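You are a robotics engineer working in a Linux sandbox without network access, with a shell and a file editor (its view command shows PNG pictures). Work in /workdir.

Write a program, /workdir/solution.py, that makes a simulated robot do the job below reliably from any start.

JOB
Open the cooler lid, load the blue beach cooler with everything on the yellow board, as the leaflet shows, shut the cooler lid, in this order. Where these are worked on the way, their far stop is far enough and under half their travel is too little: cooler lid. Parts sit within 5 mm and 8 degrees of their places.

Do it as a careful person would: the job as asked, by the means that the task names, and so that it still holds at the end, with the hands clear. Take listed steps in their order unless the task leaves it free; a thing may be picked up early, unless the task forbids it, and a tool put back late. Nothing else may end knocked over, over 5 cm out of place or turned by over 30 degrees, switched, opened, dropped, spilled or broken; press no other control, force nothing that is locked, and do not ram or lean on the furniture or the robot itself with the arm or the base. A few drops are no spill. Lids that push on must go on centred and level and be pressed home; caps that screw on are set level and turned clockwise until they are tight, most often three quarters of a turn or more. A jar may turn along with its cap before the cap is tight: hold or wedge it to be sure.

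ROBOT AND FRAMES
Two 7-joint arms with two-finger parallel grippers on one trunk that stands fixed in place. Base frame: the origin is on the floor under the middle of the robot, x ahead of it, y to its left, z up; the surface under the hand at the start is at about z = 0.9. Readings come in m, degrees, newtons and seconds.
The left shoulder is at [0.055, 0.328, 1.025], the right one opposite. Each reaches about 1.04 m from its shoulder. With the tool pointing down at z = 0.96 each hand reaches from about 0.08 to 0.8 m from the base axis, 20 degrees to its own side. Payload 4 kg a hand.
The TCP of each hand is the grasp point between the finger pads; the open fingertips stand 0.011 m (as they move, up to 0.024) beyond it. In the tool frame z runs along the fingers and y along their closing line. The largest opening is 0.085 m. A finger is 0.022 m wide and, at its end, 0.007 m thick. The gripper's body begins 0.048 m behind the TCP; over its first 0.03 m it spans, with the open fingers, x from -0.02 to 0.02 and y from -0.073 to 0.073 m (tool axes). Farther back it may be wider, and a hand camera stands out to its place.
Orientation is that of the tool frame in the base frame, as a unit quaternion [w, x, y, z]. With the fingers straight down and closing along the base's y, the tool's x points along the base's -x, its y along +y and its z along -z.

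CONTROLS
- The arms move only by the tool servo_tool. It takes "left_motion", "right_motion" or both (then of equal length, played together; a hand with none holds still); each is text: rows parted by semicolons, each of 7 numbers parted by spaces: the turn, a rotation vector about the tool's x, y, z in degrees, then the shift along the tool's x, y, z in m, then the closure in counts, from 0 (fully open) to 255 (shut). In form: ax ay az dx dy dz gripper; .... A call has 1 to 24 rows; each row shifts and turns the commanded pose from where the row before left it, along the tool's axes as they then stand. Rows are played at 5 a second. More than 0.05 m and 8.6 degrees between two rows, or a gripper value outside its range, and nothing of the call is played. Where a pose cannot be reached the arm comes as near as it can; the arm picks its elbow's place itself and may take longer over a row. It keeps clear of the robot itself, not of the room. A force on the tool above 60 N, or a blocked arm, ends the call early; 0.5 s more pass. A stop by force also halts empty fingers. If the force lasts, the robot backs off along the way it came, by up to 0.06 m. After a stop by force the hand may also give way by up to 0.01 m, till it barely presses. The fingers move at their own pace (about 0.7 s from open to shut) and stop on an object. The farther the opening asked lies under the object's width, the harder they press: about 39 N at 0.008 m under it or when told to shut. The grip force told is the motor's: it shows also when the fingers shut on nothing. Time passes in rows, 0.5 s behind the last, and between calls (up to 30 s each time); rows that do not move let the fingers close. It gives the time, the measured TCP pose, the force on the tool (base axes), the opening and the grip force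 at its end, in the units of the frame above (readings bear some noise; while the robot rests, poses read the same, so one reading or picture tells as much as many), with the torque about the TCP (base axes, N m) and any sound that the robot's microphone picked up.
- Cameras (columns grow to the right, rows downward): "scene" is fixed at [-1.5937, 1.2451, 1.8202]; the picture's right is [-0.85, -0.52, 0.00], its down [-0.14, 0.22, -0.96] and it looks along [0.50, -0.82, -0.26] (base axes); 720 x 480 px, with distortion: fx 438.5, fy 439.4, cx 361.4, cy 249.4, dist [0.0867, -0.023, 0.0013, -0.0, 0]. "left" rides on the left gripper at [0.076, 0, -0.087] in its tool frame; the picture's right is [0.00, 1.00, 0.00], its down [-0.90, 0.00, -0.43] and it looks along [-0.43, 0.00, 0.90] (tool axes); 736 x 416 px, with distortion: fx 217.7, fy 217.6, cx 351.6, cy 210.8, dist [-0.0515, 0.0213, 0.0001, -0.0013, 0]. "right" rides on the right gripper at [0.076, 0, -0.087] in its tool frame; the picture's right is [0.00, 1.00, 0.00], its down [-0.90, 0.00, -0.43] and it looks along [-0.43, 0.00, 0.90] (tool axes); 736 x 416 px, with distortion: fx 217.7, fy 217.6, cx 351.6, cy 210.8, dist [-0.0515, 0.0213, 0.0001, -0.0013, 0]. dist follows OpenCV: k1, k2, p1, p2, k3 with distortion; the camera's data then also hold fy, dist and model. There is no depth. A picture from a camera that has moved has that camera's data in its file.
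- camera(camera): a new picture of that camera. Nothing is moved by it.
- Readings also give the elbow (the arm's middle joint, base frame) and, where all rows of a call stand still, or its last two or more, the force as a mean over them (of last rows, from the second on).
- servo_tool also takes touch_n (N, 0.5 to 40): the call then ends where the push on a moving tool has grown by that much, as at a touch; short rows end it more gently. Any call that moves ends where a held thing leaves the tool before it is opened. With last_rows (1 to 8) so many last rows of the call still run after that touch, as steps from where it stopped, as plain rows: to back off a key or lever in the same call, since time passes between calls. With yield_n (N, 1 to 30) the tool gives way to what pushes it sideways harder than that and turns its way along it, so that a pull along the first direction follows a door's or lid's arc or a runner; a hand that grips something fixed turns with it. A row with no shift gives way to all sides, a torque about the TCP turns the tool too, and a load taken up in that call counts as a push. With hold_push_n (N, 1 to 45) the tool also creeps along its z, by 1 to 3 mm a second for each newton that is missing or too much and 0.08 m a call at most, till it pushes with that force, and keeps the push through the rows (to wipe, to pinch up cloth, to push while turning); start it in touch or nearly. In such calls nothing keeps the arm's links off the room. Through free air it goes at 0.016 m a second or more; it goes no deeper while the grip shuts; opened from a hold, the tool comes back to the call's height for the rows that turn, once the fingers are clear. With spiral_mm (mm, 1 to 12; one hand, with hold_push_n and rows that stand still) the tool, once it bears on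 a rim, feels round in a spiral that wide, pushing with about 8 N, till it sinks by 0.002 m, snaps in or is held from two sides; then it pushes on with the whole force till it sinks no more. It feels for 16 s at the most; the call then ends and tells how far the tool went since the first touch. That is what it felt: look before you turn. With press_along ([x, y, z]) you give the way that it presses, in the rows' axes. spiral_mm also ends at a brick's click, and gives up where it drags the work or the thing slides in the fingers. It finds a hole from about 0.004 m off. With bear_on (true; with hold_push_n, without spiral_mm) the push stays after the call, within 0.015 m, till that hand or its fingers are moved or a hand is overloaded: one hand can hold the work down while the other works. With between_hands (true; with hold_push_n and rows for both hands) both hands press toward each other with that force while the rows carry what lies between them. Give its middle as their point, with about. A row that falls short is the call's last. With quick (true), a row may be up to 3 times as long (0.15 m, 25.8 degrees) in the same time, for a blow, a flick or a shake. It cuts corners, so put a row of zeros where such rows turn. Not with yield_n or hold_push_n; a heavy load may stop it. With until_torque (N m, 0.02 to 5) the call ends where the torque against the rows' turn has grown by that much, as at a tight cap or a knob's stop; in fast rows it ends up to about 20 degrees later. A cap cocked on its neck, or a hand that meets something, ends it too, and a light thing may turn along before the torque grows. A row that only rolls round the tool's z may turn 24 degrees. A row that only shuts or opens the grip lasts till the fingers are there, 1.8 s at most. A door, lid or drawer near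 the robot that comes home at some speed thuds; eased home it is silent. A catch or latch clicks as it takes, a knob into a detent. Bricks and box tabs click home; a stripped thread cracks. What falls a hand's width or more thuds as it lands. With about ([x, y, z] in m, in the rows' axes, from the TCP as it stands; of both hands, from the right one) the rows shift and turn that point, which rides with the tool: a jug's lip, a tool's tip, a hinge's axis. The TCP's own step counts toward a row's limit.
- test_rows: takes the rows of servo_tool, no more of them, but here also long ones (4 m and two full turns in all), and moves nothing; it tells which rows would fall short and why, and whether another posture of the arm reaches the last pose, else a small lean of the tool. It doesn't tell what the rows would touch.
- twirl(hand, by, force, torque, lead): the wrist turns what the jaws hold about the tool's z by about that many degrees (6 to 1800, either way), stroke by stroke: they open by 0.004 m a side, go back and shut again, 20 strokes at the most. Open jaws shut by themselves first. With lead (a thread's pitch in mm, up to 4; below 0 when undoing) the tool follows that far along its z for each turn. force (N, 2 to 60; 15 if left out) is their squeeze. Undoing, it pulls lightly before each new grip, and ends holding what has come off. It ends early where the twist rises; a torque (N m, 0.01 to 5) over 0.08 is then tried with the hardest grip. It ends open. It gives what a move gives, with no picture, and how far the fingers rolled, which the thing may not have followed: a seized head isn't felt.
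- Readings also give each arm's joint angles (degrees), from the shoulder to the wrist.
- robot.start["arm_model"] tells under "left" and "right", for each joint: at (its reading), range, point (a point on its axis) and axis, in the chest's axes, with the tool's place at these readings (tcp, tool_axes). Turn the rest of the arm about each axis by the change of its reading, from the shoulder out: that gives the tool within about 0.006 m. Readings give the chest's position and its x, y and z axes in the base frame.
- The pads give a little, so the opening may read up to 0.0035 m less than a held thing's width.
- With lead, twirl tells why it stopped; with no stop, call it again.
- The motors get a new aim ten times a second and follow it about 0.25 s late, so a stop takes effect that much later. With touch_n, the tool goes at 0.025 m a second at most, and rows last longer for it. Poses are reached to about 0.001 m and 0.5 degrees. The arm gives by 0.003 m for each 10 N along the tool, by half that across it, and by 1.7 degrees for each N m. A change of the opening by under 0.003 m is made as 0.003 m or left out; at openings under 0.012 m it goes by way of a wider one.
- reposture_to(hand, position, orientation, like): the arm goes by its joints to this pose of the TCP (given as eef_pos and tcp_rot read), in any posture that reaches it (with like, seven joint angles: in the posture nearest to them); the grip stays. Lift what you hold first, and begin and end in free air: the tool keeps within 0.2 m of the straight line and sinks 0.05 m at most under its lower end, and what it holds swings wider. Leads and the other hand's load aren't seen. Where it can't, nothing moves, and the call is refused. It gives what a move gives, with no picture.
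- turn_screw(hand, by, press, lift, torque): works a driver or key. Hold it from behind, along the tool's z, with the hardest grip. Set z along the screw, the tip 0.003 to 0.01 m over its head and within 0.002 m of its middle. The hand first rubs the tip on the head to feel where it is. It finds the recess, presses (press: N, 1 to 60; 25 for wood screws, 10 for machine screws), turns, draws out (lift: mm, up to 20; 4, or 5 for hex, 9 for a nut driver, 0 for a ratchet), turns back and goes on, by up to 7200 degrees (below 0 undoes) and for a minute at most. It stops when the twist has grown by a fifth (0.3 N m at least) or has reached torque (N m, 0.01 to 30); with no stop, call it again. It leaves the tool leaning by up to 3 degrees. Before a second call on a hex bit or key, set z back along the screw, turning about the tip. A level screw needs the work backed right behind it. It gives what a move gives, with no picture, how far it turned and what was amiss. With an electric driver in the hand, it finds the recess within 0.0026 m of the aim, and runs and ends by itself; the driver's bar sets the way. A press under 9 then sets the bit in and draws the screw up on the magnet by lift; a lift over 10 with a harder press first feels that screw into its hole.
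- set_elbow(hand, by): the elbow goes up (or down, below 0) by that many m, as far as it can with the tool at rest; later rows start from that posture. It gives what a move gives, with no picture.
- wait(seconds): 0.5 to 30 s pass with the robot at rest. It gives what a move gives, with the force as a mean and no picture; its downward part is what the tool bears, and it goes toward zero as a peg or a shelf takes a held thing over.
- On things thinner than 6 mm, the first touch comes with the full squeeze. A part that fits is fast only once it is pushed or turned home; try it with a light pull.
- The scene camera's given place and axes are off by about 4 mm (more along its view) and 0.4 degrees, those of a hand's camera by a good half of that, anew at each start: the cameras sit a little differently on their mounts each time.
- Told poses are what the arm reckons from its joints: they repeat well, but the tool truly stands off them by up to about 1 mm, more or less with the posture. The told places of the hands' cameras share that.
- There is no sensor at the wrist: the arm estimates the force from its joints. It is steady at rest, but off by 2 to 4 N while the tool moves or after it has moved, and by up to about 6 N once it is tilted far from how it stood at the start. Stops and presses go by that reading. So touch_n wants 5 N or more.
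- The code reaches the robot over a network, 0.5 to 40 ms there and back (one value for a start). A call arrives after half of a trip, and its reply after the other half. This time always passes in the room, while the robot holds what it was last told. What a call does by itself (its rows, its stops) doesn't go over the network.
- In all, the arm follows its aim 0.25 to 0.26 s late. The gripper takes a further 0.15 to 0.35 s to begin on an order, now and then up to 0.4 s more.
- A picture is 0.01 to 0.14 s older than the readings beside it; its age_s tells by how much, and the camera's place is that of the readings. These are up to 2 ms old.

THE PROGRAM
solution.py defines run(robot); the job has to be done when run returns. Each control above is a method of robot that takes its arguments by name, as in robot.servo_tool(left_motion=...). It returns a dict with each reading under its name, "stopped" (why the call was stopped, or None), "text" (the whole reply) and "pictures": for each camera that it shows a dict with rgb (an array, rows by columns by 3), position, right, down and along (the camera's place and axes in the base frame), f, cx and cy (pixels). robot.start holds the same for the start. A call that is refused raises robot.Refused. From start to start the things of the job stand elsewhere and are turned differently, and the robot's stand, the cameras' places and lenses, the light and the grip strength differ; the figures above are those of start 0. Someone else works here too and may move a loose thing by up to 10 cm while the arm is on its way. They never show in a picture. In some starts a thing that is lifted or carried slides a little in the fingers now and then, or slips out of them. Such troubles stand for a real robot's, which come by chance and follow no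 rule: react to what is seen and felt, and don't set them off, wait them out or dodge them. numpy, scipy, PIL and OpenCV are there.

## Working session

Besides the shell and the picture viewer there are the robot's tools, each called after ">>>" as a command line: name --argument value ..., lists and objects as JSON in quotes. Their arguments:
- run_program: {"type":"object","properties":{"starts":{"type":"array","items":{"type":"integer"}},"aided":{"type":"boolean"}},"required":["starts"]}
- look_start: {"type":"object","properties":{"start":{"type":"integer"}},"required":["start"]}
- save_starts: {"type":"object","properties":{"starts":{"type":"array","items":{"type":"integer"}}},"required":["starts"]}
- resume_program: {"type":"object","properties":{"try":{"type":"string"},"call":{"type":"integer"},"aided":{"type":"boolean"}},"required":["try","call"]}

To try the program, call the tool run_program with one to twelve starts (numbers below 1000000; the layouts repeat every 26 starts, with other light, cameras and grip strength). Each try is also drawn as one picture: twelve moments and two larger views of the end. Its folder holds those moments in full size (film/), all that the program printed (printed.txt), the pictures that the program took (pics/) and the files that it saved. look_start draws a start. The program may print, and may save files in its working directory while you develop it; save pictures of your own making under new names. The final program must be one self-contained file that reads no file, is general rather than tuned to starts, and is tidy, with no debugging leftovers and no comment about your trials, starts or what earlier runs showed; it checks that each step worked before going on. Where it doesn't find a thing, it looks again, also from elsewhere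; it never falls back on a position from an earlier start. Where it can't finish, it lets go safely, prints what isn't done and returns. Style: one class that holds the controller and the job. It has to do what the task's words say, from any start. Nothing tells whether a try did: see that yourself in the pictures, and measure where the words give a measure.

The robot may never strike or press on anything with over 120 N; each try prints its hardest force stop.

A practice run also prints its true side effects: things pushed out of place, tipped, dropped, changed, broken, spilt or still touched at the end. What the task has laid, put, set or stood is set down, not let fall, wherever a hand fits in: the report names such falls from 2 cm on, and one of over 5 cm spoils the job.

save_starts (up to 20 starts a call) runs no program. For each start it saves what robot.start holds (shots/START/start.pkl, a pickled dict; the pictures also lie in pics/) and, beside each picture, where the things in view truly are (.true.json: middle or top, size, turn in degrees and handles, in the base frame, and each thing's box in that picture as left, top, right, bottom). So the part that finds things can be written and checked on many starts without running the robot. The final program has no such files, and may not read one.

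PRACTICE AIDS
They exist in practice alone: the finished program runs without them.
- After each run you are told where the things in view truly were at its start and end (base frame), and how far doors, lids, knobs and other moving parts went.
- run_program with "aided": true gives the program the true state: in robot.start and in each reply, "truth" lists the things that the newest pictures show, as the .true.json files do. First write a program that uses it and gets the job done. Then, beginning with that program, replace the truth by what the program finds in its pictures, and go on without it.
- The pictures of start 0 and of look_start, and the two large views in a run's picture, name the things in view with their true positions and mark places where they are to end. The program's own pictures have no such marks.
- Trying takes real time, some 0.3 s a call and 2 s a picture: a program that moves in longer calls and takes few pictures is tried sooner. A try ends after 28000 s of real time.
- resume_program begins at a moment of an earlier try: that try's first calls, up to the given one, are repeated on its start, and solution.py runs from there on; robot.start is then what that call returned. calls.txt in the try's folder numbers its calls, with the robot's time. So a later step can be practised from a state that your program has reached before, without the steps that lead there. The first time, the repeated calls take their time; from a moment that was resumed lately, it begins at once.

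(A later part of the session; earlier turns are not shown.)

```bash
cd /workdir && cat src/geo.py src/eye.py src/shapes.py
```

```text
from contextlib import suppress
from dataclasses import dataclass
from itertools import product

import cv2
import numpy as np
from scipy.spatial.transform import Rotation

COUNTER = 0.900
BOARD = COUNTER + 0.012
RIM = COUNTER + 0.165
FLOOR = COUNTER + 0.018
OPENING = 0.0852


def shift(x=0.0, y=0.0, z=0.0):
    pose = np.eye(4)
    pose[:3, 3] = x, y, z
    return pose


def turn(axis, degrees):
    pose = np.eye(4)
    pose[:3, :3] = Rotation.from_euler(axis, degrees, degrees=True).as_matrix()
    return pose


def nudge(change):
    """The pose of a shift (m) and a rotation vector (radians), given as six numbers."""
    pose = shift(*change[:3])
    pose[:3, :3] = Rotation.from_rotvec(change[3:]).as_matrix()
    return pose


def offset(pose):
    return np.r_[pose[:3, 3], Rotation.from_matrix(pose[:3, :3]).as_rotvec()]


def tool(yaw=0.0, pitch=0.0, spin=0.0):
    """Fingers down with the camera ahead, then pitched up, turned to a heading and spun about the fingers."""
    return turn("z", yaw) @ turn("y", -pitch) @ turn("x", 180) @ turn("z", spin)


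def place(pose, points):
    return np.asarray(points) @ pose[:3, :3].T + pose[:3, 3]


def inv(pose):
    return np.linalg.inv(pose)


def heading(pose):
    return np.degrees(np.arctan2(pose[1, 0], pose[0, 0]))


def wrap(angle, period=360.0):
    return (angle + period / 2) % period - period / 2


def gap(a, b):
    change = offset(inv(a) @ b)
    return np.linalg.norm(change[:3]), np.degrees(np.linalg.norm(change[3:]))


def blend(a, b, share):
    return a @ nudge(share * offset(inv(a) @ b))


def at_height(pose, z):
    return shift(z=z - pose[2, 3]) @ pose


def unit(vectors):
    return vectors / (np.linalg.norm(vectors, axis=-1, keepdims=True) + 1e-12)


def fingertip(width):
    """How far the fingertips stand beyond the grasp point at this opening."""
    return 0.011 + 0.93 * (np.sqrt(0.05715 ** 2 - (0.0376 - (OPENING - width) / 2) ** 2) - 0.043)


CAMERA = shift(0.0757, 0, -0.0875) @ turn("y", -25.5) @ turn("z", 90)
# Ranges of hue and of saturation.
TINTS = {"red": (-25, 18, 0.45, 1), "orange": (0, 33, 0.55, 1), "yellow": (33, 62, 0.5, 1), "green": (66, 160, 0.35, 1),
         "blue": (195, 260, 0.3, 1), "grey": (0, 360, 0, 0.42)}


class Shape:
    """A rigid thing made of convex prisms: their edges are looked for, their faces hide what lies behind."""

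    def __init__(self):
        self.ends, self.sides = np.zeros((0, 2, 3)), np.zeros((0, 2, 3))
        self.sharp, self.owner, self.solids = np.zeros(0, bool), np.zeros(0, int), []

    def edges(self, a, b, one, other, sharp, owner=-1):
        a, b, one, other = np.broadcast_arrays(a, b, one, other)
        self.ends = np.concatenate([self.ends, np.stack([a, b], 1)])
        self.sides = np.concatenate([self.sides, np.stack([one, other], 1)])
        self.sharp = np.r_[self.sharp, np.broadcast_to(sharp, len(a))]
        self.owner = np.r_[self.owner, np.full(len(a), owner)]
        return self

    def drawn(self, outline, z, frame=np.eye(4)):
        ring = place(frame, np.c_[outline, np.full(len(outline), z)])
        return self.edges(ring, np.roll(ring, -1, 0), frame[:3, 2], frame[:3, 2], True)

    def prism(self, outline, low, high, frame=np.eye(4), seen=True, hides=True):
        bottom, top = (place(frame, np.c_[outline, np.full(len(outline), z)]) for z in (low, high))
        up = frame[:3, 2]
        walls = unit(np.cross(np.roll(top, -1, 0) - top, up))
        owner = len(self.solids) if hides else -1
        if seen:
            self.edges(top, np.roll(top, -1, 0), walls, up, True, owner)
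            self.edges(bottom, np.roll(bottom, -1, 0), walls, -up, True, owner)
            before = np.roll(walls, 1, 0)
            self.edges(bottom, top, walls, before, (walls * before).sum(1) < 0.5, owner)
        if hides:
            normals = np.r_[walls, [up, -up]]
            self.solids.append((normals, (normals * np.r_[top, top[:1], bottom[:1]]).sum(1) + 0.0002))
        return self

    def box(self, x, y, z, **options):
        return self.prism([(x[0], y[0]), (x[1], y[0]), (x[1], y[1]), (x[0], y[1])], *z, **options)

    def covers(self, eye, points, owners=None):
        """Which points lie behind or inside a solid, seen from the eye (all in the shape's frame)."""
        hidden = np.zeros(len(points), bool)
        for index, (normals, levels) in enumerate(self.solids):
            height = points @ normals.T - levels
            climb = normals @ eye - levels - height
            with np.errstate(divide="ignore", invalid="ignore"):
                cut = -height / climb
            enter = np.where(climb < 0, cut, 0).max(1, initial=0)
            leave = np.where(climb >= 0, cut, 1).min(1, initial=1)
            hidden |= (enter < leave) & (owners != index)
        return hidden

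    def outline(self, eye, pitch):
        """Points along the edges that show from the eye, their directions, and the outward side of silhouettes."""
        facing = (self.sides * (eye - self.ends[:, :1])).sum(2) > 0
        rim = facing[:, 0] != facing[:, 1]
        chosen = np.flatnonzero(rim | (self.sharp & facing[:, 0]))
        a, b = self.ends[chosen, 0], self.ends[chosen, 1]
        rays = a - eye
        extent = np.cumsum(np.linalg.norm(np.cross(b - a, unit(rays)), axis=1) / np.linalg.norm((a + b) / 2 - eye, axis=1))
        marks = np.arange(pitch / 2, extent[-1], pitch) if len(extent) else np.zeros(0)
        edge = np.searchsorted(extent, marks)
        start = np.r_[0, extent][edge]
        points = a[edge] + (b - a)[edge] * ((marks - start) / (extent[edge] - start))[:, None]
        keep = ~self.covers(eye, points, self.owner[chosen][edge])
        outward = self.sides[chosen].sum(1) * rim[chosen, None]
        return points[keep], unit(b - a)[edge[keep]], outward[edge[keep]]


def circle(radius, x=0.0, y=0.0, count=24):
    angles = np.arange(count) * 2 * np.pi / count
    return np.c_[x + radius * np.cos(angles), y + radius * np.sin(angles)]


def rounded(x, y, radius):
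    quarter = circle(radius, x - radius, y - radius, 16)[:5]
    return np.concatenate([quarter, quarter[::-1] * [-1, 1], -quarter, quarter[::-1] * [1, -1]])


class View:
    """A picture of a hand's camera, with the means to compare shapes with it."""

    def __init__(self, picture, mount, opening):
        self.pose = shift(*picture["position"])
        axes = np.array([picture["right"], picture["down"], picture["along"]]).T
        self.pose[:3, :3] = Rotation.from_matrix(axes).as_matrix()
        self.tool = self.pose @ inv(CAMERA)
        self.pose = self.pose @ mount
        self.focal = np.array([picture["f"], picture.get("fy", picture["f"])])
        self.centre = np.array([picture["cx"], picture["cy"]])
        self.lens = np.array(picture.get("dist", np.zeros(5)), float)
        self.rgb = cv2.GaussianBlur(picture["rgb"].astype(np.float32), (0, 0), 0.6)
        self.hsv = cv2.cvtColor(self.rgb, cv2.COLOR_RGB2HSV)
        dx, dy = (cv2.Sobel(self.rgb, cv2.CV_32F, *order, scale=1 / 8) for order in ((1, 0), (0, 1)))
        xx, yy, xy = (dx * dx).mean(2), (dy * dy).mean(2), (dx * dy).mean(2)
        energy = xx + yy
        self.grain = np.dstack([xx - yy, 2 * xy]) / (0.5 * (energy + cv2.dilate(energy, np.ones((3, 3)))) + 6)[..., None]
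        self.free = np.ones(energy.shape, np.float32)
        self.free[[0, 1, -2, -1]] = self.free[:, [0, 1, -2, -1]] = 0
        if opening is not None:
            share = np.clip(opening / OPENING, 0, 1)
            half = share * FINGERS[0] + (1 - share) * FINGERS[1]
            outline = self.project(place(self.tool, np.r_[half, half[::-1] * [1, -1, 1]]))
            cv2.fillPoly(self.free, [outline.round().astype(np.int32)], 0)
            self.free = cv2.erode(self.free, np.ones((7, 7)))

    def project(self, points):
        local = (points - self.pose[:3, 3]) @ self.pose[:3, :3]
        depth = np.maximum(local[..., 2], 1e-3)
        x, y = np.clip(local[..., 0] / depth, -3, 3), np.clip(local[..., 1] / depth, -3, 3)
        k1, k2, p1, p2, k3 = self.lens
        r = x * x + y * y
        gain = 1 + r * (k1 + r * (k2 + r * k3))
        bent = x * gain + 2 * p1 * x * y + p2 * (r + 2 * x * x), y * gain + p1 * (r + 2 * y * y) + 2 * p2 * x * y
        return np.stack(bent, -1) * self.focal + self.centre

    def read(self, image, pixels):
        grid = pixels.astype(np.float32).reshape(-1, pixels.shape[-2], 2)
        values = cv2.remap(image, grid, None, cv2.INTER_LINEAR)
        return values.reshape(pixels.shape[:-1] + image.shape[2:])

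    def tint(self, colour):
        """Where the picture has this colour."""
        first, last, least, most = TINTS[colour]
        hue, saturation, value = cv2.split(self.hsv)
        return ((hue - first) % 360 < last - first) * (least <= saturation) * (saturation <= most) * (value > 12) * self.free

    def normals(self, points, along):
        ahead = unit(self.project(points + 0.0005 * along) - self.project(points))
        return ahead[:, ::-1] * [1, -1]

    def outline(self, shape, pose, pitch, others=()):
        """The shape's edge points that this picture can show, in the base frame, and their normals in the picture."""
        eye = self.pose[:3, 3]
        points, along, outward = shape.outline(place(inv(pose), eye), pitch / self.focal[0])
        points, along, outward = place(pose, points), along @ pose[:3, :3].T, outward @ pose[:3, :3].T
        keep = self.read(self.free, self.project(points)) > 0.9 if len(points) else np.zeros(0, bool)
        for other, where in others:
            keep &= ~other.covers(place(inv(where), eye), place(inv(where), points))
        return points[keep], self.normals(points[keep], along[keep])

    def nearest_edges(self, pixels, normals, reach):
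        """How far along each normal the nearest good edge of that direction lies, and how good it is."""
        steps = np.arange(-reach - 1, reach + 1.01, 0.5)
        lines = pixels[:, None] + steps[:, None] * normals[:, None]
        aside = normals[:, None, ::-1] * [1, -1]
        profile = sum(self.read(self.rgb, lines + k * aside) for k in (-1, 0, 1)) / 3
        slope = np.linalg.norm(profile[:, 2:] - profile[:, :-2], axis=2)
        before, here, after = slope[:, :-2], slope[:, 1:-1], slope[:, 2:]
        doubled = np.c_[normals[:, 0] ** 2 - normals[:, 1] ** 2, 2 * normals[:, 0] * normals[:, 1]]
        agreement = (self.read(self.grain, lines[:, 2:-2]) * doubled[:, None]).sum(2)
        quality = np.where((here >= before) & (here > after), np.clip(agreement, 0, 1), 0)
        merit = quality * here ** 0.3 * np.exp(-(steps[2:-2] / reach) ** 2)
        rows, best = np.arange(len(pixels)), merit.argmax(1)
        a, b, c = before[rows, best], here[rows, best], after[rows, best]
        fraction = np.clip(0.25 * (a - c) / np.minimum(a - 2 * b + c, -1e-6), -0.25, 0.25)
        return steps[2:-2][best] + fraction, quality[rows, best]


def lattice(x=0.0, y=0.0, z=0.0, step=0.002):
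    axes = [np.arange(-int(half / step), int(half / step) + 1) * step for half in (x, y, z)]
    return np.stack(np.meshgrid(*axes), -1).reshape(-1, 3)


def search(views, shape, poses, shifts, others=(), pitch=5, blur=1.0, toll=0.0):
    """For each pose, the shift (base axes) at which the pictures' edges run most like the shape's; best first.

    The toll is what each metre of shift takes off the score."""
    fields = [cv2.GaussianBlur(view.grain * view.free[..., None], (0, 0), blur) for view in views]
    found = []
    for pose in poses:
        total, count = np.zeros(len(shifts)), 12
        for view, field in zip(views, fields):
            points, normals = view.outline(shape, pose, pitch, others)
            if len(points):
                doubled = np.c_[normals[:, 0] ** 2 - normals[:, 1] ** 2, 2 * normals[:, 0] * normals[:, 1]]
                pixels = view.project((points + shifts[:, None]).astype(np.float32))
                total += (view.read(field, pixels) * doubled).sum((1, 2))
                count += len(points)
        scores = total / count - toll * np.linalg.norm(shifts, axis=1)
        found.append((scores.max(), shift(*shifts[scores.argmax()]) @ pose))
    return sorted(found, key=lambda item: -item[0])


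def fit(views, shape, guess, spread, others=(), reaches=(3, 2, 1.5, 1.5), about=(0, 0, 0)):
    """Draws a shape onto the pictures' edges. The spread (mm and degrees, own axes) says how far it may go.

    Gives the pose and the share of the shape's visible edges that the pictures bear out."""
    scale, pivot = np.asarray(spread) * np.repeat([0.001, np.pi / 180], 3), shift(*about)
    change, support = np.zeros(6), 0.0

    def posed(amounts):
        return guess @ pivot @ nudge(amounts * scale) @ inv(pivot)

    for reach in reaches:
        pose = posed(change)
        slopes, misses, qualities = [], [], []
        for view in views:
            points, normals = view.outline(shape, pose, 2.5, others)
            if len(points):
                pixels, local = view.project(points), place(inv(pose), points)
                moved = [view.project(place(posed(change + 1e-3 * axis), local)) for axis in np.eye(6)]
                slopes.append(((np.array(moved) - pixels) * normals).sum(2).T / 1e-3)
                miss, quality = view.nearest_edges(pixels, normals, reach)
                misses.append(miss)
                qualities.append(quality)
        if sum(map(len, misses)) < 12:
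            return guess, 0.0
        slopes, misses, qualities = map(np.concatenate, (slopes, misses, qualities))
        step = np.zeros(6)
        for width in (reach, reach / 2, reach / 3, reach / 3):
            weights = qualities / (1 + ((misses - slopes @ step) / width) ** 2) ** 2
            step = np.linalg.solve(slopes.T * weights @ slopes + np.eye(6), slopes.T @ (weights * misses) - change)
        change += step
        support = np.mean(np.minimum(qualities / 0.5, 1) / (1 + (misses - slopes @ step) ** 4))
    return posed(change), support


# Straight outlines of one open finger and of the palm, in the tool frame (two ends each).
FINGER_EDGES = np.array([
    (11.0, 49.4, 7.2, 11.0, 44.0, 7.1), (8.0, 42.1, 8.8, -8.0, 43.7, 12.5), (-11.0, 43.1, 5.4, -11.0, 43.0, -25.5),
    (11.0, 44.5, 2.9, 11.0, 44.5, -25.1), (11.0, 49.8, -5.4, 11.0, 49.7, -25.5), (11.0, 49.3, -26.9, 11.0, 45.7, -26.8),
    (16.0, 31.4, -47.6, 16.0, 21.8, -58.9), (12.8, 70.9, -63.2, 12.8, 73.6, -42.4), (9.5, 15.8, -48.7, 9.5, 9.1, -48.7),
    (9.1, 7.2, -48.7, 9.1, 1.5, -50.3), (6.6, 68.8, -33.6, 6.6, 63.4, -31.7),
]) / 1000
# What one half of the gripper covers in the picture, open and shut.
FINGERS = np.array([
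    [(11, 0, -48), (11, 26, -48), (-11, 43, -27), (-11, 43, 12), (11, 42, 10), (11, 56, 8), (13, 76, -34), (13, 76, -75)],
    [(11, 0, -48), (11, 0, -30), (-11, 0, -14), (-11, 0, 23), (11, 0, 21), (11, 14, 20), (13, 35, -21), (13, 68, -75)],
]) / 1000
ON_EDGE = turn("x", 90)


def finger_shape():
    ends = np.r_[FINGER_EDGES, FINGER_EDGES * [1, -1, 1, 1, -1, 1]]
    return Shape().edges(ends[:, :3], ends[:, 3:], [1, 0, 0], [1, 0, 0], True)


def lid_shape():
    shape = Shape().prism(rounded(0.1055, 0.144, 0.027), RIM + 0.005, RIM + 0.0223)
    return shape.box((-0.1237, -0.1), (-0.04, 0.04), (RIM + 0.0108, RIM + 0.0155))


def cooler_shape(shut):
    if shut:
        return lid_shape().prism(rounded(0.104, 0.144, 0.025), RIM - 0.036, RIM)
    shape = Shape().prism(rounded(0.104, 0.144, 0.025), RIM - 0.036, RIM, hides=False).drawn(rounded(0.0856, 0.125, 0.014), RIM)
    for side in (1, -1):
        shape.box(sorted((0.0865 * side, 0.103 * side)), (-0.13, 0.13), (COUNTER, RIM - 0.001), seen=False)
        shape.box((-0.09, 0.09), sorted((0.126 * side, 0.143 * side)), (COUNTER, RIM - 0.001), seen=False)
    return shape


def board_shape():
    shape = Shape().prism(rounded(0.105, 0.46, 0.013), COUNTER, BOARD)
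    for side in (1, -1):
        for y in (0.169, 0.191, 0.238, 0.272, 0.318, 0.352):
            shape.box((-0.05, 0.05), (y * side - 0.0023, y * side + 0.0023), (BOARD, BOARD + 0.0325))
        shape.prism(circle(0.0085, 0, 0.41 * side, 12), BOARD, BOARD + 0.032)
    return shape


def insert_shape():
    shape = Shape().prism(rounded(0.0835, 0.1232, 0.0135), 0, 0.016).box((-0.0153, 0.0153), (-0.005, 0.005), (0.02, 0.122))
    for side in (1, -1):
        shape.box(sorted((0.0593 * side, 0.0633 * side)), (-0.122, 0.122), (0.016, 0.055))
        for y, half in ((0.0156, 0.0013), (0.0561, 0.0037), (0.0977, 0.0015), (0.1207, 0.0014)):
            shape.box((-0.0593, 0.0593), (y * side - half, y * side + half), (0.016, 0.055))
        shape.prism(circle(0.0089, 0.048 * side, 0, 12), 0.02, 0.096).drawn(circle(0.004, 0.048 * side, 0, 12), 0.096)
    return shape


def stone_shape():
    shape = Shape().box((-0.0553, 0.0553), (-0.0067, 0.0067), (0, 0.0773))
    return shape.box((-0.0148, 0.0148), (-0.0065, 0.0065), (0.0773, 0.105))


def pack_shape():
    angles = np.linspace(-1.0, np.pi + 1.0, 28)
    return Shape().prism(np.c_[0.0574 * np.cos(angles), 0.0487 + 0.0574 * np.sin(angles)], -0.0126, 0.0126, ON_EDGE)


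def thermometer_shape():
    return Shape().prism(circle(0.0156), 0, 0.014).prism(circle(0.0028, count=12), -0.0432, 0)


def marker_shape():
    return Shape().box((-0.0055, 0.0055), (-0.0147, 0.0147), (0.0004, 0.0275)).prism(circle(0.0028, count=12), -0.0432, 0)


@dataclass
class Part:
    shape: Shape
    colour: str
    spots: np.ndarray  # points that show that colour from above
    seat: np.ndarray  # its place in the insert
    hold: np.ndarray  # the tool's pose in its frame as it is loaded
    width: float  # between the fingers
    holders: tuple = ()  # where along the board it may stand
    head: float = 0.0  # a pin's length above its stem


def stone(side):
    spots = [(x, 0, 0.105 if abs(x) < 0.015 else 0.078) for x in (-0.045, -0.03, -0.008, 0.008, 0.03, 0.045)]
    hold = shift(z=0.089) @ tool(90 * side, 28) @ shift(z=-fingertip(0.03))
    return Part(stone_shape(), "grey", spots, shift(0, 0.1095 * side, 0.02), hold, 0.031, (0.18 * side, -0.18 * side))


def pack(colour, y):
    spots = place(ON_EDGE, np.c_[circle(0.057, 0, 0.0487, 36)[5:14], np.zeros(9)])
    hold = shift(z=0.0485) @ tool(0, 24) @ shift(z=-0.036 - fingertip(0.026))
    return Part(pack_shape(), colour, spots, shift(0, y, 0.02), hold, 0.026, (-0.335, -0.255, 0.255, 0.335))


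def pin(shape, colour, tube, head, width, grasp):
    spots = [(0, y, head * share) for y in (-0.01, 0, 0.01) for share in (0.3, 0.8)]
    hold = shift(*grasp) @ tool(0, 24, 180) @ shift(z=-fingertip(width))
    return Part(shape, colour, spots, shift(tube, 0, 0.099), hold, width, head=head)


# The leaflet's parts in the order of loading. A part's frame is under its foot, a pin's under its head.
PARTS = {
    "insert": Part(insert_shape(), "grey", [(x, 0, 0.122) for x in (-0.01, 0, 0.01)], np.eye(4),
                   shift(z=0.1) @ tool(0, 22) @ shift(z=0.004 - fingertip(0.01)), 0.01),
    "left stone": stone(1),
    "right stone": stone(-1),
    "yellow pack": pack("yellow", 0.0785),
    "blue pack": pack("blue", 0.0355),
    "green pack": pack("green", -0.0785),
    "red pack": pack("red", -0.0355),
    "thermometer": pin(thermometer_shape(), "grey", 0.048, 0.014, 0.032, (0.002, 0, 0.004)),
    "marker": pin(marker_shape(), "orange", -0.048, 0.028, 0.030, (-0.0057, 0, 0.008)),
}
OPEN_COOLER, SHUT_COOLER, LID, TRAY = cooler_shape(False), cooler_shape(True), lid_shape(), board_shape()
COOLER_BULK = Shape().box((-0.105, 0.105), (-0.145, 0.145), (COUNTER, RIM)).box((-0.145, 0), (-0.165, 0.165), (0.97, 1.03))
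HINGE = shift(0.107, 0, RIM + 0.001)
```

```bash
cd /workdir && cat src/find.py build.py dev3/spy.py
```

```text
def camera_mount(picture):
    """How the camera really sits on its hand, from where the open fingers show in the picture."""
    view, fingers = View(picture, np.eye(4), None), finger_shape()
    guess = search([view], fingers, [view.tool], lattice(0.006, 0.006, 0.011, 0.001), blur=1.5)[0][1]
    pose, support = fit([view], fingers, guess, (4, 4, 6, 0.4, 0.4, 0.4), reaches=(4, 3, 2, 1.5, 1.5))
    return inv(CAMERA) @ inv(pose) @ view.tool @ CAMERA, support


def seek(view, shape, frame, x, y, yaws, step, spread, others=(), about=(0, 0, 0), count=2):
    """The best matches of a standing shape within x and y of the frame, as poses with their support."""
    xs, ys = (np.linspace(-half, half, 2 * int(np.ceil(half / 12 / step)) + 1)[1::2] for half in (x, y))
    poses = [frame @ shift(a, b) @ turn("z", yaw) for a in xs for b in ys for yaw in yaws]
    shifts = lattice(x / len(xs) + step / 2, y / len(ys) + step / 2, 0, step) @ frame[:3, :3].T
    found = search([view], shape, poses, shifts, others, pitch=4 if step < 0.003 else 8, blur=max(1.0, step / 0.0025))
    fits = [fit([view], shape, pose, spread, others, about=about) for _, pose in found[:count]]
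    return sorted(fits, key=lambda item: -item[1])


def shade(view, part, pose):
    """How much of the part's top has its colour."""
    return view.read(view.tint(part.colour), view.project(place(pose, part.spots))).mean()


def find_cooler(view, near, shut, x, y):
    shape = SHUT_COOLER if shut else OPEN_COOLER
    yaws, step = ((-3, 0, 3), 0.002) if x < 0.05 else (range(-24, 25, 6), 0.005)
    return seek(view, shape, at_height(near, 0), x, y, yaws, step, (4, 4, 1.5, 0, 0, 2), count=3)[0]


def find_lid(view, cooler):
    """How many degrees the lid stands open."""
    poses = [cooler @ HINGE @ turn("y", angle) @ inv(HINGE) for angle in range(0, 114, 2)]
    return gap(cooler, search([view], LID, poses, lattice(0.002, 0.002, 0.002), blur=1.5)[0][1])[1]


def find_standing(view, part, board, frame, x, y, yaws, step, count=2):
    """A part that stands on the board near the frame, or None."""
    spread = (3, 3, 2, 2, 2, 2) if not part.holders else (3, 2, 0.7, 1, 0.3, 1)
    fits = seek(view, part.shape, frame, x, y, yaws, step, spread, [(TRAY, board)], (0, 0, 0.05), count)
    return next((pose for pose, support in fits if support > 0.57 and shade(view, part, pose) > 0.65), None)


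def find_held(view, part, guess):
    """The pose of a part that may have slid or swivelled between the pads, and its support."""
    grasp = place(inv(guess), view.tool[:3, 3])
    swivels = range(-12, 13, 3) if part.head else (0,)
    poses = [view.tool @ turn("y", angle) @ inv(view.tool) @ guess for angle in swivels]
    found = search([view], part.shape, poses, lattice(0.009, 0, 0.012, 0.001) @ view.tool[:3, :3].T, pitch=3, blur=0.8, toll=10)
    closing = np.abs(guess[:3, :3].T @ view.tool[:3, 1])
    spread = np.r_[1.5 - 1.1 * closing, 0.4 + 2 * closing]
    return max((fit([view], part.shape, pose, spread, about=grasp) for _, pose in found[:3]), key=lambda item: item[1])


def find_board(view, near):
    """The board, as the rectangle of its size that holds the most yellow."""
    yellow, step, found = view.tint("yellow"), 0.004, []
    grid = np.stack(np.meshgrid(np.arange(-0.26, 0.26, step), np.arange(-0.7, 0.7, step), BOARD), -1)[:, :, 0]
    for yaw in range(-20, 21):
        frame = near @ turn("z", yaw)
        share = cv2.blur(view.read(yellow, view.project(place(frame, grid))), (53, 231), borderType=cv2.BORDER_CONSTANT)
        x, y, _ = grid[share > share.max() - 0.002].mean(0)
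        found.append((share.max(), frame @ shift(x, y)))
    share, guess = max(found, key=lambda item: item[0])
    pose, support = fit([view], TRAY, guess, (5, 5, 0, 0, 0, 1), reaches=(4, 3, 2, 1.5, 1.5))
    return pose, min(support, 2 * share)


def ground(board, points):
    x, y, _ = place(inv(board), points).T
    return np.where((abs(x) < 0.105) & (abs(y) < 0.46), BOARD, COUNTER)


def rested(board, shape, pose):
    """The pose lowered or raised until the shape touches the board or the counter."""
    points = place(pose, np.linspace(shape.ends[:, 0], shape.ends[:, 1], 9).reshape(-1, 3))
    return shift(z=(ground(board, points) - points[:, 2]).max()) @ pose


def spot_pins(view, name, board, x, y):
    """Likely places of a pin in a patch of the board's frame, best first: a head with a thin grey ridge running from it."""
    step, middle = 0.0015, PARTS[name].head / 2
    spans = [np.arange(low - 0.06, high + 0.06, step) for low, high in (x, y)]
    grid = np.stack(np.meshgrid(*spans, BOARD + 0.01), -1)[:, :, 0]
    pixels = view.project(place(board, grid))
    rgb, free = view.read(view.rgb, pixels), view.read(view.free, pixels)
    grey = np.clip((0.6 - cv2.cvtColor(rgb, cv2.COLOR_RGB2HSV)[..., 1]) / 0.2, 0, 1) * free
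    sharp = np.log(rgb + 12) @ np.array([[1, 0, 0], [-1, -1, 0.5], [0, 1, 0]], np.float32)
    soft = cv2.GaussianBlur(sharp, (0, 0), 1.5)
    inside = np.clip(np.minimum(0.105 - abs(grid[..., 0]), 0.46 - abs(grid[..., 1])) / 0.006, 0, 1).astype(np.float32)

    def at(image, away):
        return cv2.warpAffine(image, np.c_[np.eye(2), -away / step], image.shape[1::-1], borderMode=cv2.BORDER_REPLICATE)

    def ridge(image, away):
        strength = np.maximum(((image - at(image, away)) * (image - at(image, -away))).sum(2), 0)
        return grey * strength / (strength + 0.04)

    if name == "marker":
        blob = cv2.blur(view.read(view.tint("orange"), pixels), (13, 13))
    else:
        yellow, known = (sum(at(image * inside, away) for away in circle(0.025, count=16)) for image in (1 - grey, free))
        blob = cv2.blur(grey * inside, (9, 9)) * np.minimum(yellow / np.maximum(known, 6), 1) ** 3
    scores = []
    for along in circle(1.0, count=48):
        across = along[::-1] * [1, -1]
        line = ridge(sharp, 0.007 * across)
        stem = sum(at(line, (middle + far) * along) for far in (0.009, 0.016, 0.023, 0.03, 0.037)) / 5
        stem = np.maximum(stem - 0.5 * at(line, (middle + 0.057) * along), 0)
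        scores.append(blob * (0.4 + 0.6 * stem))
        if name == "thermometer":
            slab = ridge(soft, 0.017 * along)
            disc = (at(slab, 0.009 * across) + at(slab, -0.009 * across) + ridge(soft, 0.023 * across)) / 3
            scores[-1] = np.maximum(scores[-1], stem * disc * (0.7 + 0.3 * cv2.dilate(inside, np.ones((21, 21)))))
    best, way = np.sqrt(np.max(scores, 0)), np.argmax(scores, 0) * 7.5
    peaks = (best == cv2.dilate(best, np.ones((21, 21)))) & (best > 0.35)
    peaks &= (abs(grid[..., :2] - [np.mean(x), np.mean(y)]) < [np.ptp(x) / 2, np.ptp(y) / 2]).all(2)
    found = [(score, board @ shift(*point) @ turn("z", yaw + 180) @ turn("y", 90) @ shift(z=-middle))
             for score, point, yaw in zip(best[peaks], grid[peaks], way[peaks])]
    return sorted(found, key=lambda item: -item[0])


def fit_pin(views, name, board, guess):
    """The pose of a pin whose head is near the guess's, out of the ways in which it can lie or stand."""
    part, middle = PARTS[name], PARTS[name].head / 2
    head = shift(*place(guess, [0, 0, middle]))
    rolls = (0, 90) if name == "marker" else (0,)
    families = [[turn("z", yaw) @ turn("y", 90 + tilt) @ turn("z", roll) for yaw in range(0, 360, 6)]
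                for tilt in (0, -17, -32, 20) for roll in rolls]
    families.append([turn("z", spin) @ turn("y", 180) for spin in range(0, 180, 15 if name == "marker" else 180)])
    body, yellow = np.r_[part.spots, lattice(z=0.015, step=0.005) - [0, 0, 0.024]], views[-1].tint("yellow")
    fits = []
    for family in families:
        poses = [rested(board, part.shape, head @ attitude @ shift(z=-middle)) for attitude in family]
        spread = (0.4, 2, 2, 4, 0.7, 0) if family is families[0] else (1, 2, 2, 4, 3, 6 * (name == "marker"))
        for score, pose in search(views, part.shape, poses, lattice(0.012, 0.012, 0, 0.0015), pitch=3, blur=0.7)[:2]:
            pose, support = fit(views, part.shape, pose, spread, about=(0, 0, middle))
            bare = views[-1].read(yellow, views[-1].project(place(pose, body))).mean()
            fits.append((support + score - 0.3 * bare - 0.03 * (family is not families[0]), pose, support))
    return max(fits, key=lambda item: item[0])[1:]
import sys
src=''.join(open(f'/workdir/src/{n}.py').read() for n in ('geo','eye','shapes','find','job'))
if len(sys.argv)>1:
    a=open('/workdir/dev3/aid.py').read(); aid=a[a.index('NAMES ='):a.index('def true_pose')]
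    src+=open('/workdir/dev3/spy.py').read().replace('_AID',aid)
    for extra in sys.argv[2:]: src+=open(extra).read()
compile(src,'solution.py','exec')
open('/workdir/solution.py','w').write(src); print(len(src.split('\n')),'lines')


import pickle, traceback, sys
_AID
PINS = {n: dict(stem=0.044) for n in ("thermometer", "marker")}
class Spy(CoolerJob):
    def __init__(s, robot):
        s.log = open("log.txt", "w"); s.shots = []; s.last = things(robot.start); s.step = ""
        super().__init__(robot)
    def say(s, *a): print(f"{s.state['time_s']:6.1f}", *a, file=s.log, flush=True)
    def play(s, poses, step=0.04, **o):
        try: return super().play(poses, step, **o)
        finally:
            r = s.state
            if len(poses):
                extra = [l[:140] for l in r["text"].split("\n") if "heard" in l or "reach" in l]
                s.say(sys._getframe(1).f_code.co_name, sys._getframe(2).f_code.co_name, s.hand[0], poses[-1][:3, 3].round(3), "e", ((s.tcp()[:3, 3] - poses[-1][:3, 3]) * 1000).round(1), "F", s.reading("force"),
                      "w", s.reading("gripper_width"), "J", np.round(s.reading("joint angles")).astype(int), (r["stopped"] or "")[:110], *extra)
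    def look(s):
        v = super().look(); r = s.reply; s.last = things(r); p = dict(r["pictures"][s.hand]); p["rgb"] = None
        tag = sys._getframe(1).f_code.co_name + "<" + sys._getframe(2).f_code.co_name
        s.shots.append(dict(hand=s.hand, name=s.step, tag=tag, truth=s.last, pic=p, tcp=s.tcp(), width=s.reading("gripper_width"), time=s.state["time_s"], cooler=s.cooler, board=s.board, nest=s.nest, loaded=list(s.loaded)))
        s.say("  LOOK", len(s.shots) - 1, s.step, tag); return v
    def judge(s, what, name, pose, limit):
        c = [t for t in s.last if t["name"] == NAMES.get(name, name.replace(" pack", " tortilla pack"))]
        if not c: s.say("    ", what, name, pose[:3, 3].round(3)); return
        t = min(c, key=lambda t: np.linalg.norm(np.array(t["centre"]) - pose[:3, 3]))
        mid = t["size"][2] / 2 - (0.044 if name in PINS else 0)
        e = (place(pose, [0, 0, mid]) - t["centre"]) * 1000
        tilt = np.degrees(np.arccos(np.clip(pose[2, 2], -1, 1))) - t.get("tilt", 0)
        s.say("    ", what, name, t["centre"], t.get("yaw"), t.get("tilt"), "err", e.round(1), round(tilt))
        if np.linalg.norm(e) > limit or abs(tilt) > limit + 2: print(round(s.state["time_s"]), "OFF", what, name, e.round(), round(tilt))
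    def see_standing(s, name, near):
        p = super().see_standing(name, near); s.judge("standing", name, p, 4.5); return p
    def see_pin(s, name, near, earlier=None):
        p, v = super().see_pin(name, near, earlier); s.judge("pin", name, p, 5 if earlier else 25); return p, v
    def locate_pin(s, name, *a):
        p = super().locate_pin(name, *a)
        if p is not None: s.judge("locate", name, p, 25)
        else: s.say("     locate none")
        return p
    def aim(s, name, held):
        h = super().aim(name, held); s.judge("held", name, s.tcp() @ h, 3.5); s.say("     slide", (offset(inv(held) @ h) / np.repeat([1e-3, np.pi / 180], 3)).round(1)); return h
    def lid_angle(s):
        a = super().lid_angle(); s.say("     lid", round(a)); return a
    def lower(s, *a):
        t = s.state["time_s"]; super().lower(*a); s.say("     lowered in", round(s.state["time_s"] - t))
        if s.state["time_s"] - t > 12: print(round(t), "SLOW lower", s.step, round(s.state["time_s"] - t))
    def back_off(s):
        tb = sys.exc_info()[2]
        where = [f.name for f in traceback.extract_tb(tb)][2:] if tb else []
        print("   at", round(s.state["time_s"]), "shot", len(s.shots) - 1, ">".join(where)); s.say("TROUBLE", sys.exc_info()[1], where); super().back_off()
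    def insist(s, what, *a):
        s.step = what; s.say("STEP", what); return super().insist(what, *a)
def run(robot):
    j = Spy(robot)
    try: j.run(); print(round(j.state["time_s"]))
    except Exception as e: print("CRASH", j.state["time_s"], repr(e)[:200], [(f.name, f.lineno) for f in traceback.extract_tb(e.__traceback__)])
    pickle.dump(j.shots, open("shots.pkl", "wb"))
```

```bash
cd /workdir && sed -n 326,342p src/job.py; ls; ls dev3; cat dev3/ev.py dev3/u2.py dev3/m2.py dev3/tr.sh dev3/chk.py; ls runs* 2>/dev/null | tail
```

```text
    def posed(self, pose, held):
        """The tool's pose that brings the held part to this pose, leaned if that is out of reach."""
        return self.eased(pose @ inv(held), pose)

    def aim(self, name, held):
        """Measures anew how the part sits in the fingers."""
        view = self.look()
        pose, support = find_held(view, PARTS[name], view.tool @ held)
        if support < 0.5:
            raise Trouble(f"the {name} does not sit in the fingers as it was taken")
        return inv(view.tool) @ pose

    def lower(self, seat, held, over, inside, home):
        """Feels a part into its opening, a little aside if it strikes the edge, and on down. Heights are over the seat."""
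        for x, y in ((0, 0), (0, 2.5), (0, -2.5), (2.5, 0), (-2.5, 0), (0, 5), (0, -5), (5, 0), (-5, 0)):
            aimed = shift(x / 1000, y / 1000) @ seat
            self.move(self.posed(aimed @ shift(z=over), held), step=0.02)
build.py
dev
dev2
dev3
pics
runs
shots
solution.py
src
src_old
start0
tools_m.py
v
aid.py
bias.npy
bias_new.npy
chk.py
ctl.py
ds.py
ev.py
fing.pkl
fing.py
fing2.py
m1.py
m2.py
mounts.pkl
open.pkl
ref.py
spy.py
t1.py
t10.py
t11.py
t12.py
t13.py
t14.py
t2.py
t3.py
t4.py
t5.py
t6.py
t7.py
t8.py
t9.py
tr.sh
u1.py
u2.py
u3.py
u4.py
import sys,time; sys.path[:0]=['/workdir/dev3','/workdir']
from ds import *
from tools_m import montage
exec(open('/workdir/src/geo.py').read()+open('/workdir/src/eye.py').read()+open('/workdir/src/shapes.py').read()+open('/workdir/src/find.py').read())
np.set_printoptions(precision=4,suppress=True,linewidth=170)
PINS={n:dict(stem=0.044) for n in ("thermometer","marker")}
_a=open('/workdir/dev3/aid.py').read(); exec(_a[:_a.index('class Aided')])
FP,FM=pickle.load(open('/workdir/dev3/fing.pkl','rb'))
SC=np.repeat([1e-3,np.pi/180],3)
BIAS=np.eye(4)
if os.path.exists('/workdir/dev3/bias.npy'): BIAS=nudge(np.load('/workdir/dev3/bias.npy'))
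_M=pickle.load(open('/workdir/dev3/mounts.pkl','rb')) if os.path.exists('/workdir/dev3/mounts.pkl') else {}
def mount(run,h):
    if (run,h) not in _M:
        st=run.split('start')[1]; f=f'/workdir/shots/{st}/start.pkl'
        _M[run,h]=camera_mount(pickle.load(open(f,'rb'))['pictures'][h])[0]; pickle.dump(_M,open('/workdir/dev3/mounts.pkl','wb'))
    return _M[run,h]
RUNS=sorted({r for r,h in FM if h=='right' and not r.startswith('013')})
def sel(name,tags,runs=None):
    for run in runs or RUNS:
        for s in shots(run):
            if name in s['name'] and any(s['tag']==t or (t.endswith('*') and s['tag'].startswith(t[:-1])) for t in tags):
                s['run']=run; yield s
def view(s): return View(pic(s),mount(s['run'],s['hand']),s['width'])
def overlay(v,items,size=None,k=4,gamma=1.0,others=(),centre=None):
    P=np.concatenate([v.project(v.outline(sh,T,2.5,others)[0]) for sh,T in items])
    if centre is None: centre=(P.min(0)+P.max(0))/2 if len(P) else (352,208)
    if size is None: size=np.ptp(P,axis=0)+30
    o=np.round(np.array(centre)-np.array(size)/2).astype(int); w,h=map(int,size)
    M=np.array([[k,0,-o[0]*k+(k-1)/2],[0,k,-o[1]*k+(k-1)/2]],float)
    im=cv2.warpAffine(np.clip(255*(np.maximum(v.rgb,0)/255)**gamma,0,255).astype(np.uint8)[:,:,::-1].copy(),M,(w*k,h*k),flags=cv2.INTER_CUBIC)
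    for p in P:
        x,y=np.round(M@[*p,1]).astype(int)
        if 0<=y<h*k-1 and 0<=x<w*k-1: im[y:y+2,x:x+2]=(255,0,255)
    return im
exec(open('/workdir/dev3/ev.py').read())
from multiprocessing import Pool
name='thermometer'
items=list(sel(name,['far','early']))+[s for s in sel(name,['locate_pin*'],[r for r in sys.argv[1:]])][:8]
def job(s):
    v=view(s); board=s.get('board')
    if board is None:
        board=true_pose('board',s['truth'])
    cooler=s.get('cooler'); 
    if cooler is None: cooler=true_pose('open cooler',s['truth'])
    t=[t for t in s['truth'] if 'thermo' in t['name']]
    if not t or board is None: return s['run'],s['tag'],'no truth'
    c=np.array(t[0]['centre']); T=[];F=[]
    t0=time.process_time()
    sp=spot_pins(v,name,board,(-0.17,0.24),(-0.49,0.0))
    if cooler is not None: sp=[(a,g) for a,g in sp if not COOLER_BULK.covers(place(inv(cooler),v.pose[:3,3]),place(inv(cooler)@g,[[0,0,0]]))[0]]
    for sc,g in sp[:3]:
        p,su=fit_pin([v],name,board,g); e=np.linalg.norm(place(p,[0,0,-0.015])-c)
        (T if np.linalg.norm(g[:3,3]-c)<0.035 else F).append((round(float(sc),2),round(float(su),2),round(float(2*sc+su),2),round(e*1000) if e<0.05 else tuple(map(float,place(inv(board),p[:3,3]).round(2)[:2]))))
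    return s['run'],s['tag'][:6],T,sorted(F,key=lambda f:-f[2])[:1],round(time.process_time()-t0,1)
cv2.setNumThreads(1)
for s in items: mount(s['run'],s['hand'])
with Pool(2) as P:
    for r in P.map(job,items): print(*r)
exec(open('/workdir/dev3/ev.py').read())
F=[];L=[]
for a in sys.argv[1].split(','):
    r,st,i=a.split(':'); s=shots(f'{r}_start{st}')[int(i)]; F.append(s['file']); L.append(f"{a} {s['name']} {s['tag']}")
montage(F,'v/a.png',cols=int(sys.argv[2]) if len(sys.argv)>2 else 2,labels=L,scale=float(sys.argv[3]) if len(sys.argv)>3 else 1)
# usage: tr.sh run start nth before
grep -n "TROUBLE" -B${4:-3} runs/$1_start$2/log.txt | awk -v n=${3:-1} 'BEGIN{k=1} /^--$/{k++; next} k==n{print}' | sed 's/right hand out of reach, approached as far as the arm can/OOR/; s/left hand out of reach, approached as far as the arm can/OOR/' | cut -c1-260
exec(open('/workdir/dev3/ev.py').read())
import re
for d in sorted(glob.glob(f'/workdir/runs/{sys.argv[1]}_start*'),key=lambda d:int(d.split('start')[1])):
    run=os.path.basename(d)
    try: S=shots(run)
    except Exception as e: print(run,'no shots'); continue
    L=[s for s in S if 'look_inside' in s['tag']]
    if not L: print(run,'none'); continue
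    s=L[-1]; ins=[t for t in s['truth'] if t['name']=='cooler insert']
    if not ins: print(run,'no insert'); continue
    I=shift(*ins[0]['centre'][:2])@turn('z',wrap(ins[0]['yaw']+90,180)); out=[]
    for n,p in PARTS.items():
        c=[t for t in s['truth'] if t['name']==NAMES.get(n,n.replace(' pack',' tortilla pack'))]
        if not c: out.append(n[:3]+'?'); continue
        t=min(c,key=lambda t:np.linalg.norm(place(inv(I),t['centre'])[:2]-p.seat[:2,3]))
        e=(place(inv(I),t['centre'])-[*p.seat[:2,3],0])*1000
        out.append(f"{n[:3]}({e[0]:.0f},{e[1]:.0f},{e[2]:.0f}|{t.get('tilt',0)},{wrap(t['yaw']-ins[0]['yaw'],180):.0f})")
    print(run[4:],*out)
021_start2
022_start17
022_start18
022_start19
022_start20
022_start21
022_start22
022_start23
022_start24
022_start25
```

```bash
cd /workdir && for s in 21 22 25; do echo "=== $s"; cat runs/022_start$s/printed.txt | head -40; done
```

```text
=== 21
marker: the right hand did not get where it was sent
   at 350 shot 44 load_pin>lay_out>swing>move
marker: the right hand did not get where it was sent
   at 365 shot 47 load_pin>lay_out>swing>move
marker: the right hand did not get where it was sent
   at 380 shot 50 load_pin>lay_out>swing>move
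marker: the right hand did not get where it was sent
   at 396 shot 53 load_pin>lay_out>swing>move
marker: the right hand did not get where it was sent
   at 412 shot 56 load_pin>lay_out>swing>move
marker: the right hand did not get where it was sent
   at 427 shot 59 load_pin>lay_out>swing>move
marker: the right hand did not get where it was sent
   at 443 shot 62 load_pin>lay_out>swing>move
marker: the right hand did not get where it was sent
   at 458 shot 65 load_pin>lay_out>swing>move
marker: the right hand did not get where it was sent
   at 473 shot 68 load_pin>lay_out>swing>move
Not done: marker, shut the lid
483
=== 22
secure the thermometer: the right hand did not get where it was sent
   at 95 shot 9 lay_out>move
CRASH 100.1 Trouble('the right hand does not get clear') [('run', 1228), ('run', 1159), ('work', 1148), ('insist', 1225), ('insist', 1141), ('back_off', 1223), ('back_off', 740), ('limber', 695), ('unwind', 685)]
=== 25
123 OFF held left stone [-1.  1. -4.] 0
379 OFF pin marker [-21. -56.   1.] -35
marker: the left hand did not get where it was sent
   at 383 shot 44 load_pin>lay_out>swing>move
404 OFF pin marker [-20. -49.  15.] 2
marker: the marker is no longer where it was
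   at 410 shot 49 load_pin>lay_out>see_pin>see_pin
425 OFF pin marker [-23. -50.  15.] 3
marker: the marker is no longer where it was
   at 432 shot 53 load_pin>lay_out>see_pin>see_pin
450 OFF pin marker [-20. -49.  -2.] -50
marker: the left hand did not get where it was sent
   at 455 shot 57 load_pin>lay_out>swing>move
472 OFF pin marker [-20. -48.  -1.] -50
marker: the left hand did not get where it was sent
   at 477 shot 60 load_pin>lay_out>swing>move
496 OFF pin marker [-21. -56.   0.] -35
marker: the left hand did not get where it was sent
   at 501 shot 64 load_pin>lay_out>swing>move
518 OFF pin marker [-22. -55.   0.] -35
marker: the left hand did not get where it was sent
   at 522 shot 67 load_pin>lay_out>swing>move
540 OFF pin marker [-9. 27.  2.] -35
546 OFF pin marker [-9. 39.  0.] -38
marker: the left hand did not get where it was sent
   at 551 shot 71 load_pin>lay_out>swing>move
565 OFF pin marker [-19. -50.  10.] -50
marker: the left hand did not get where it was sent
   at 570 shot 74 load_pin>lay_out>swing>move
Not done: marker, shut the lid
573
```

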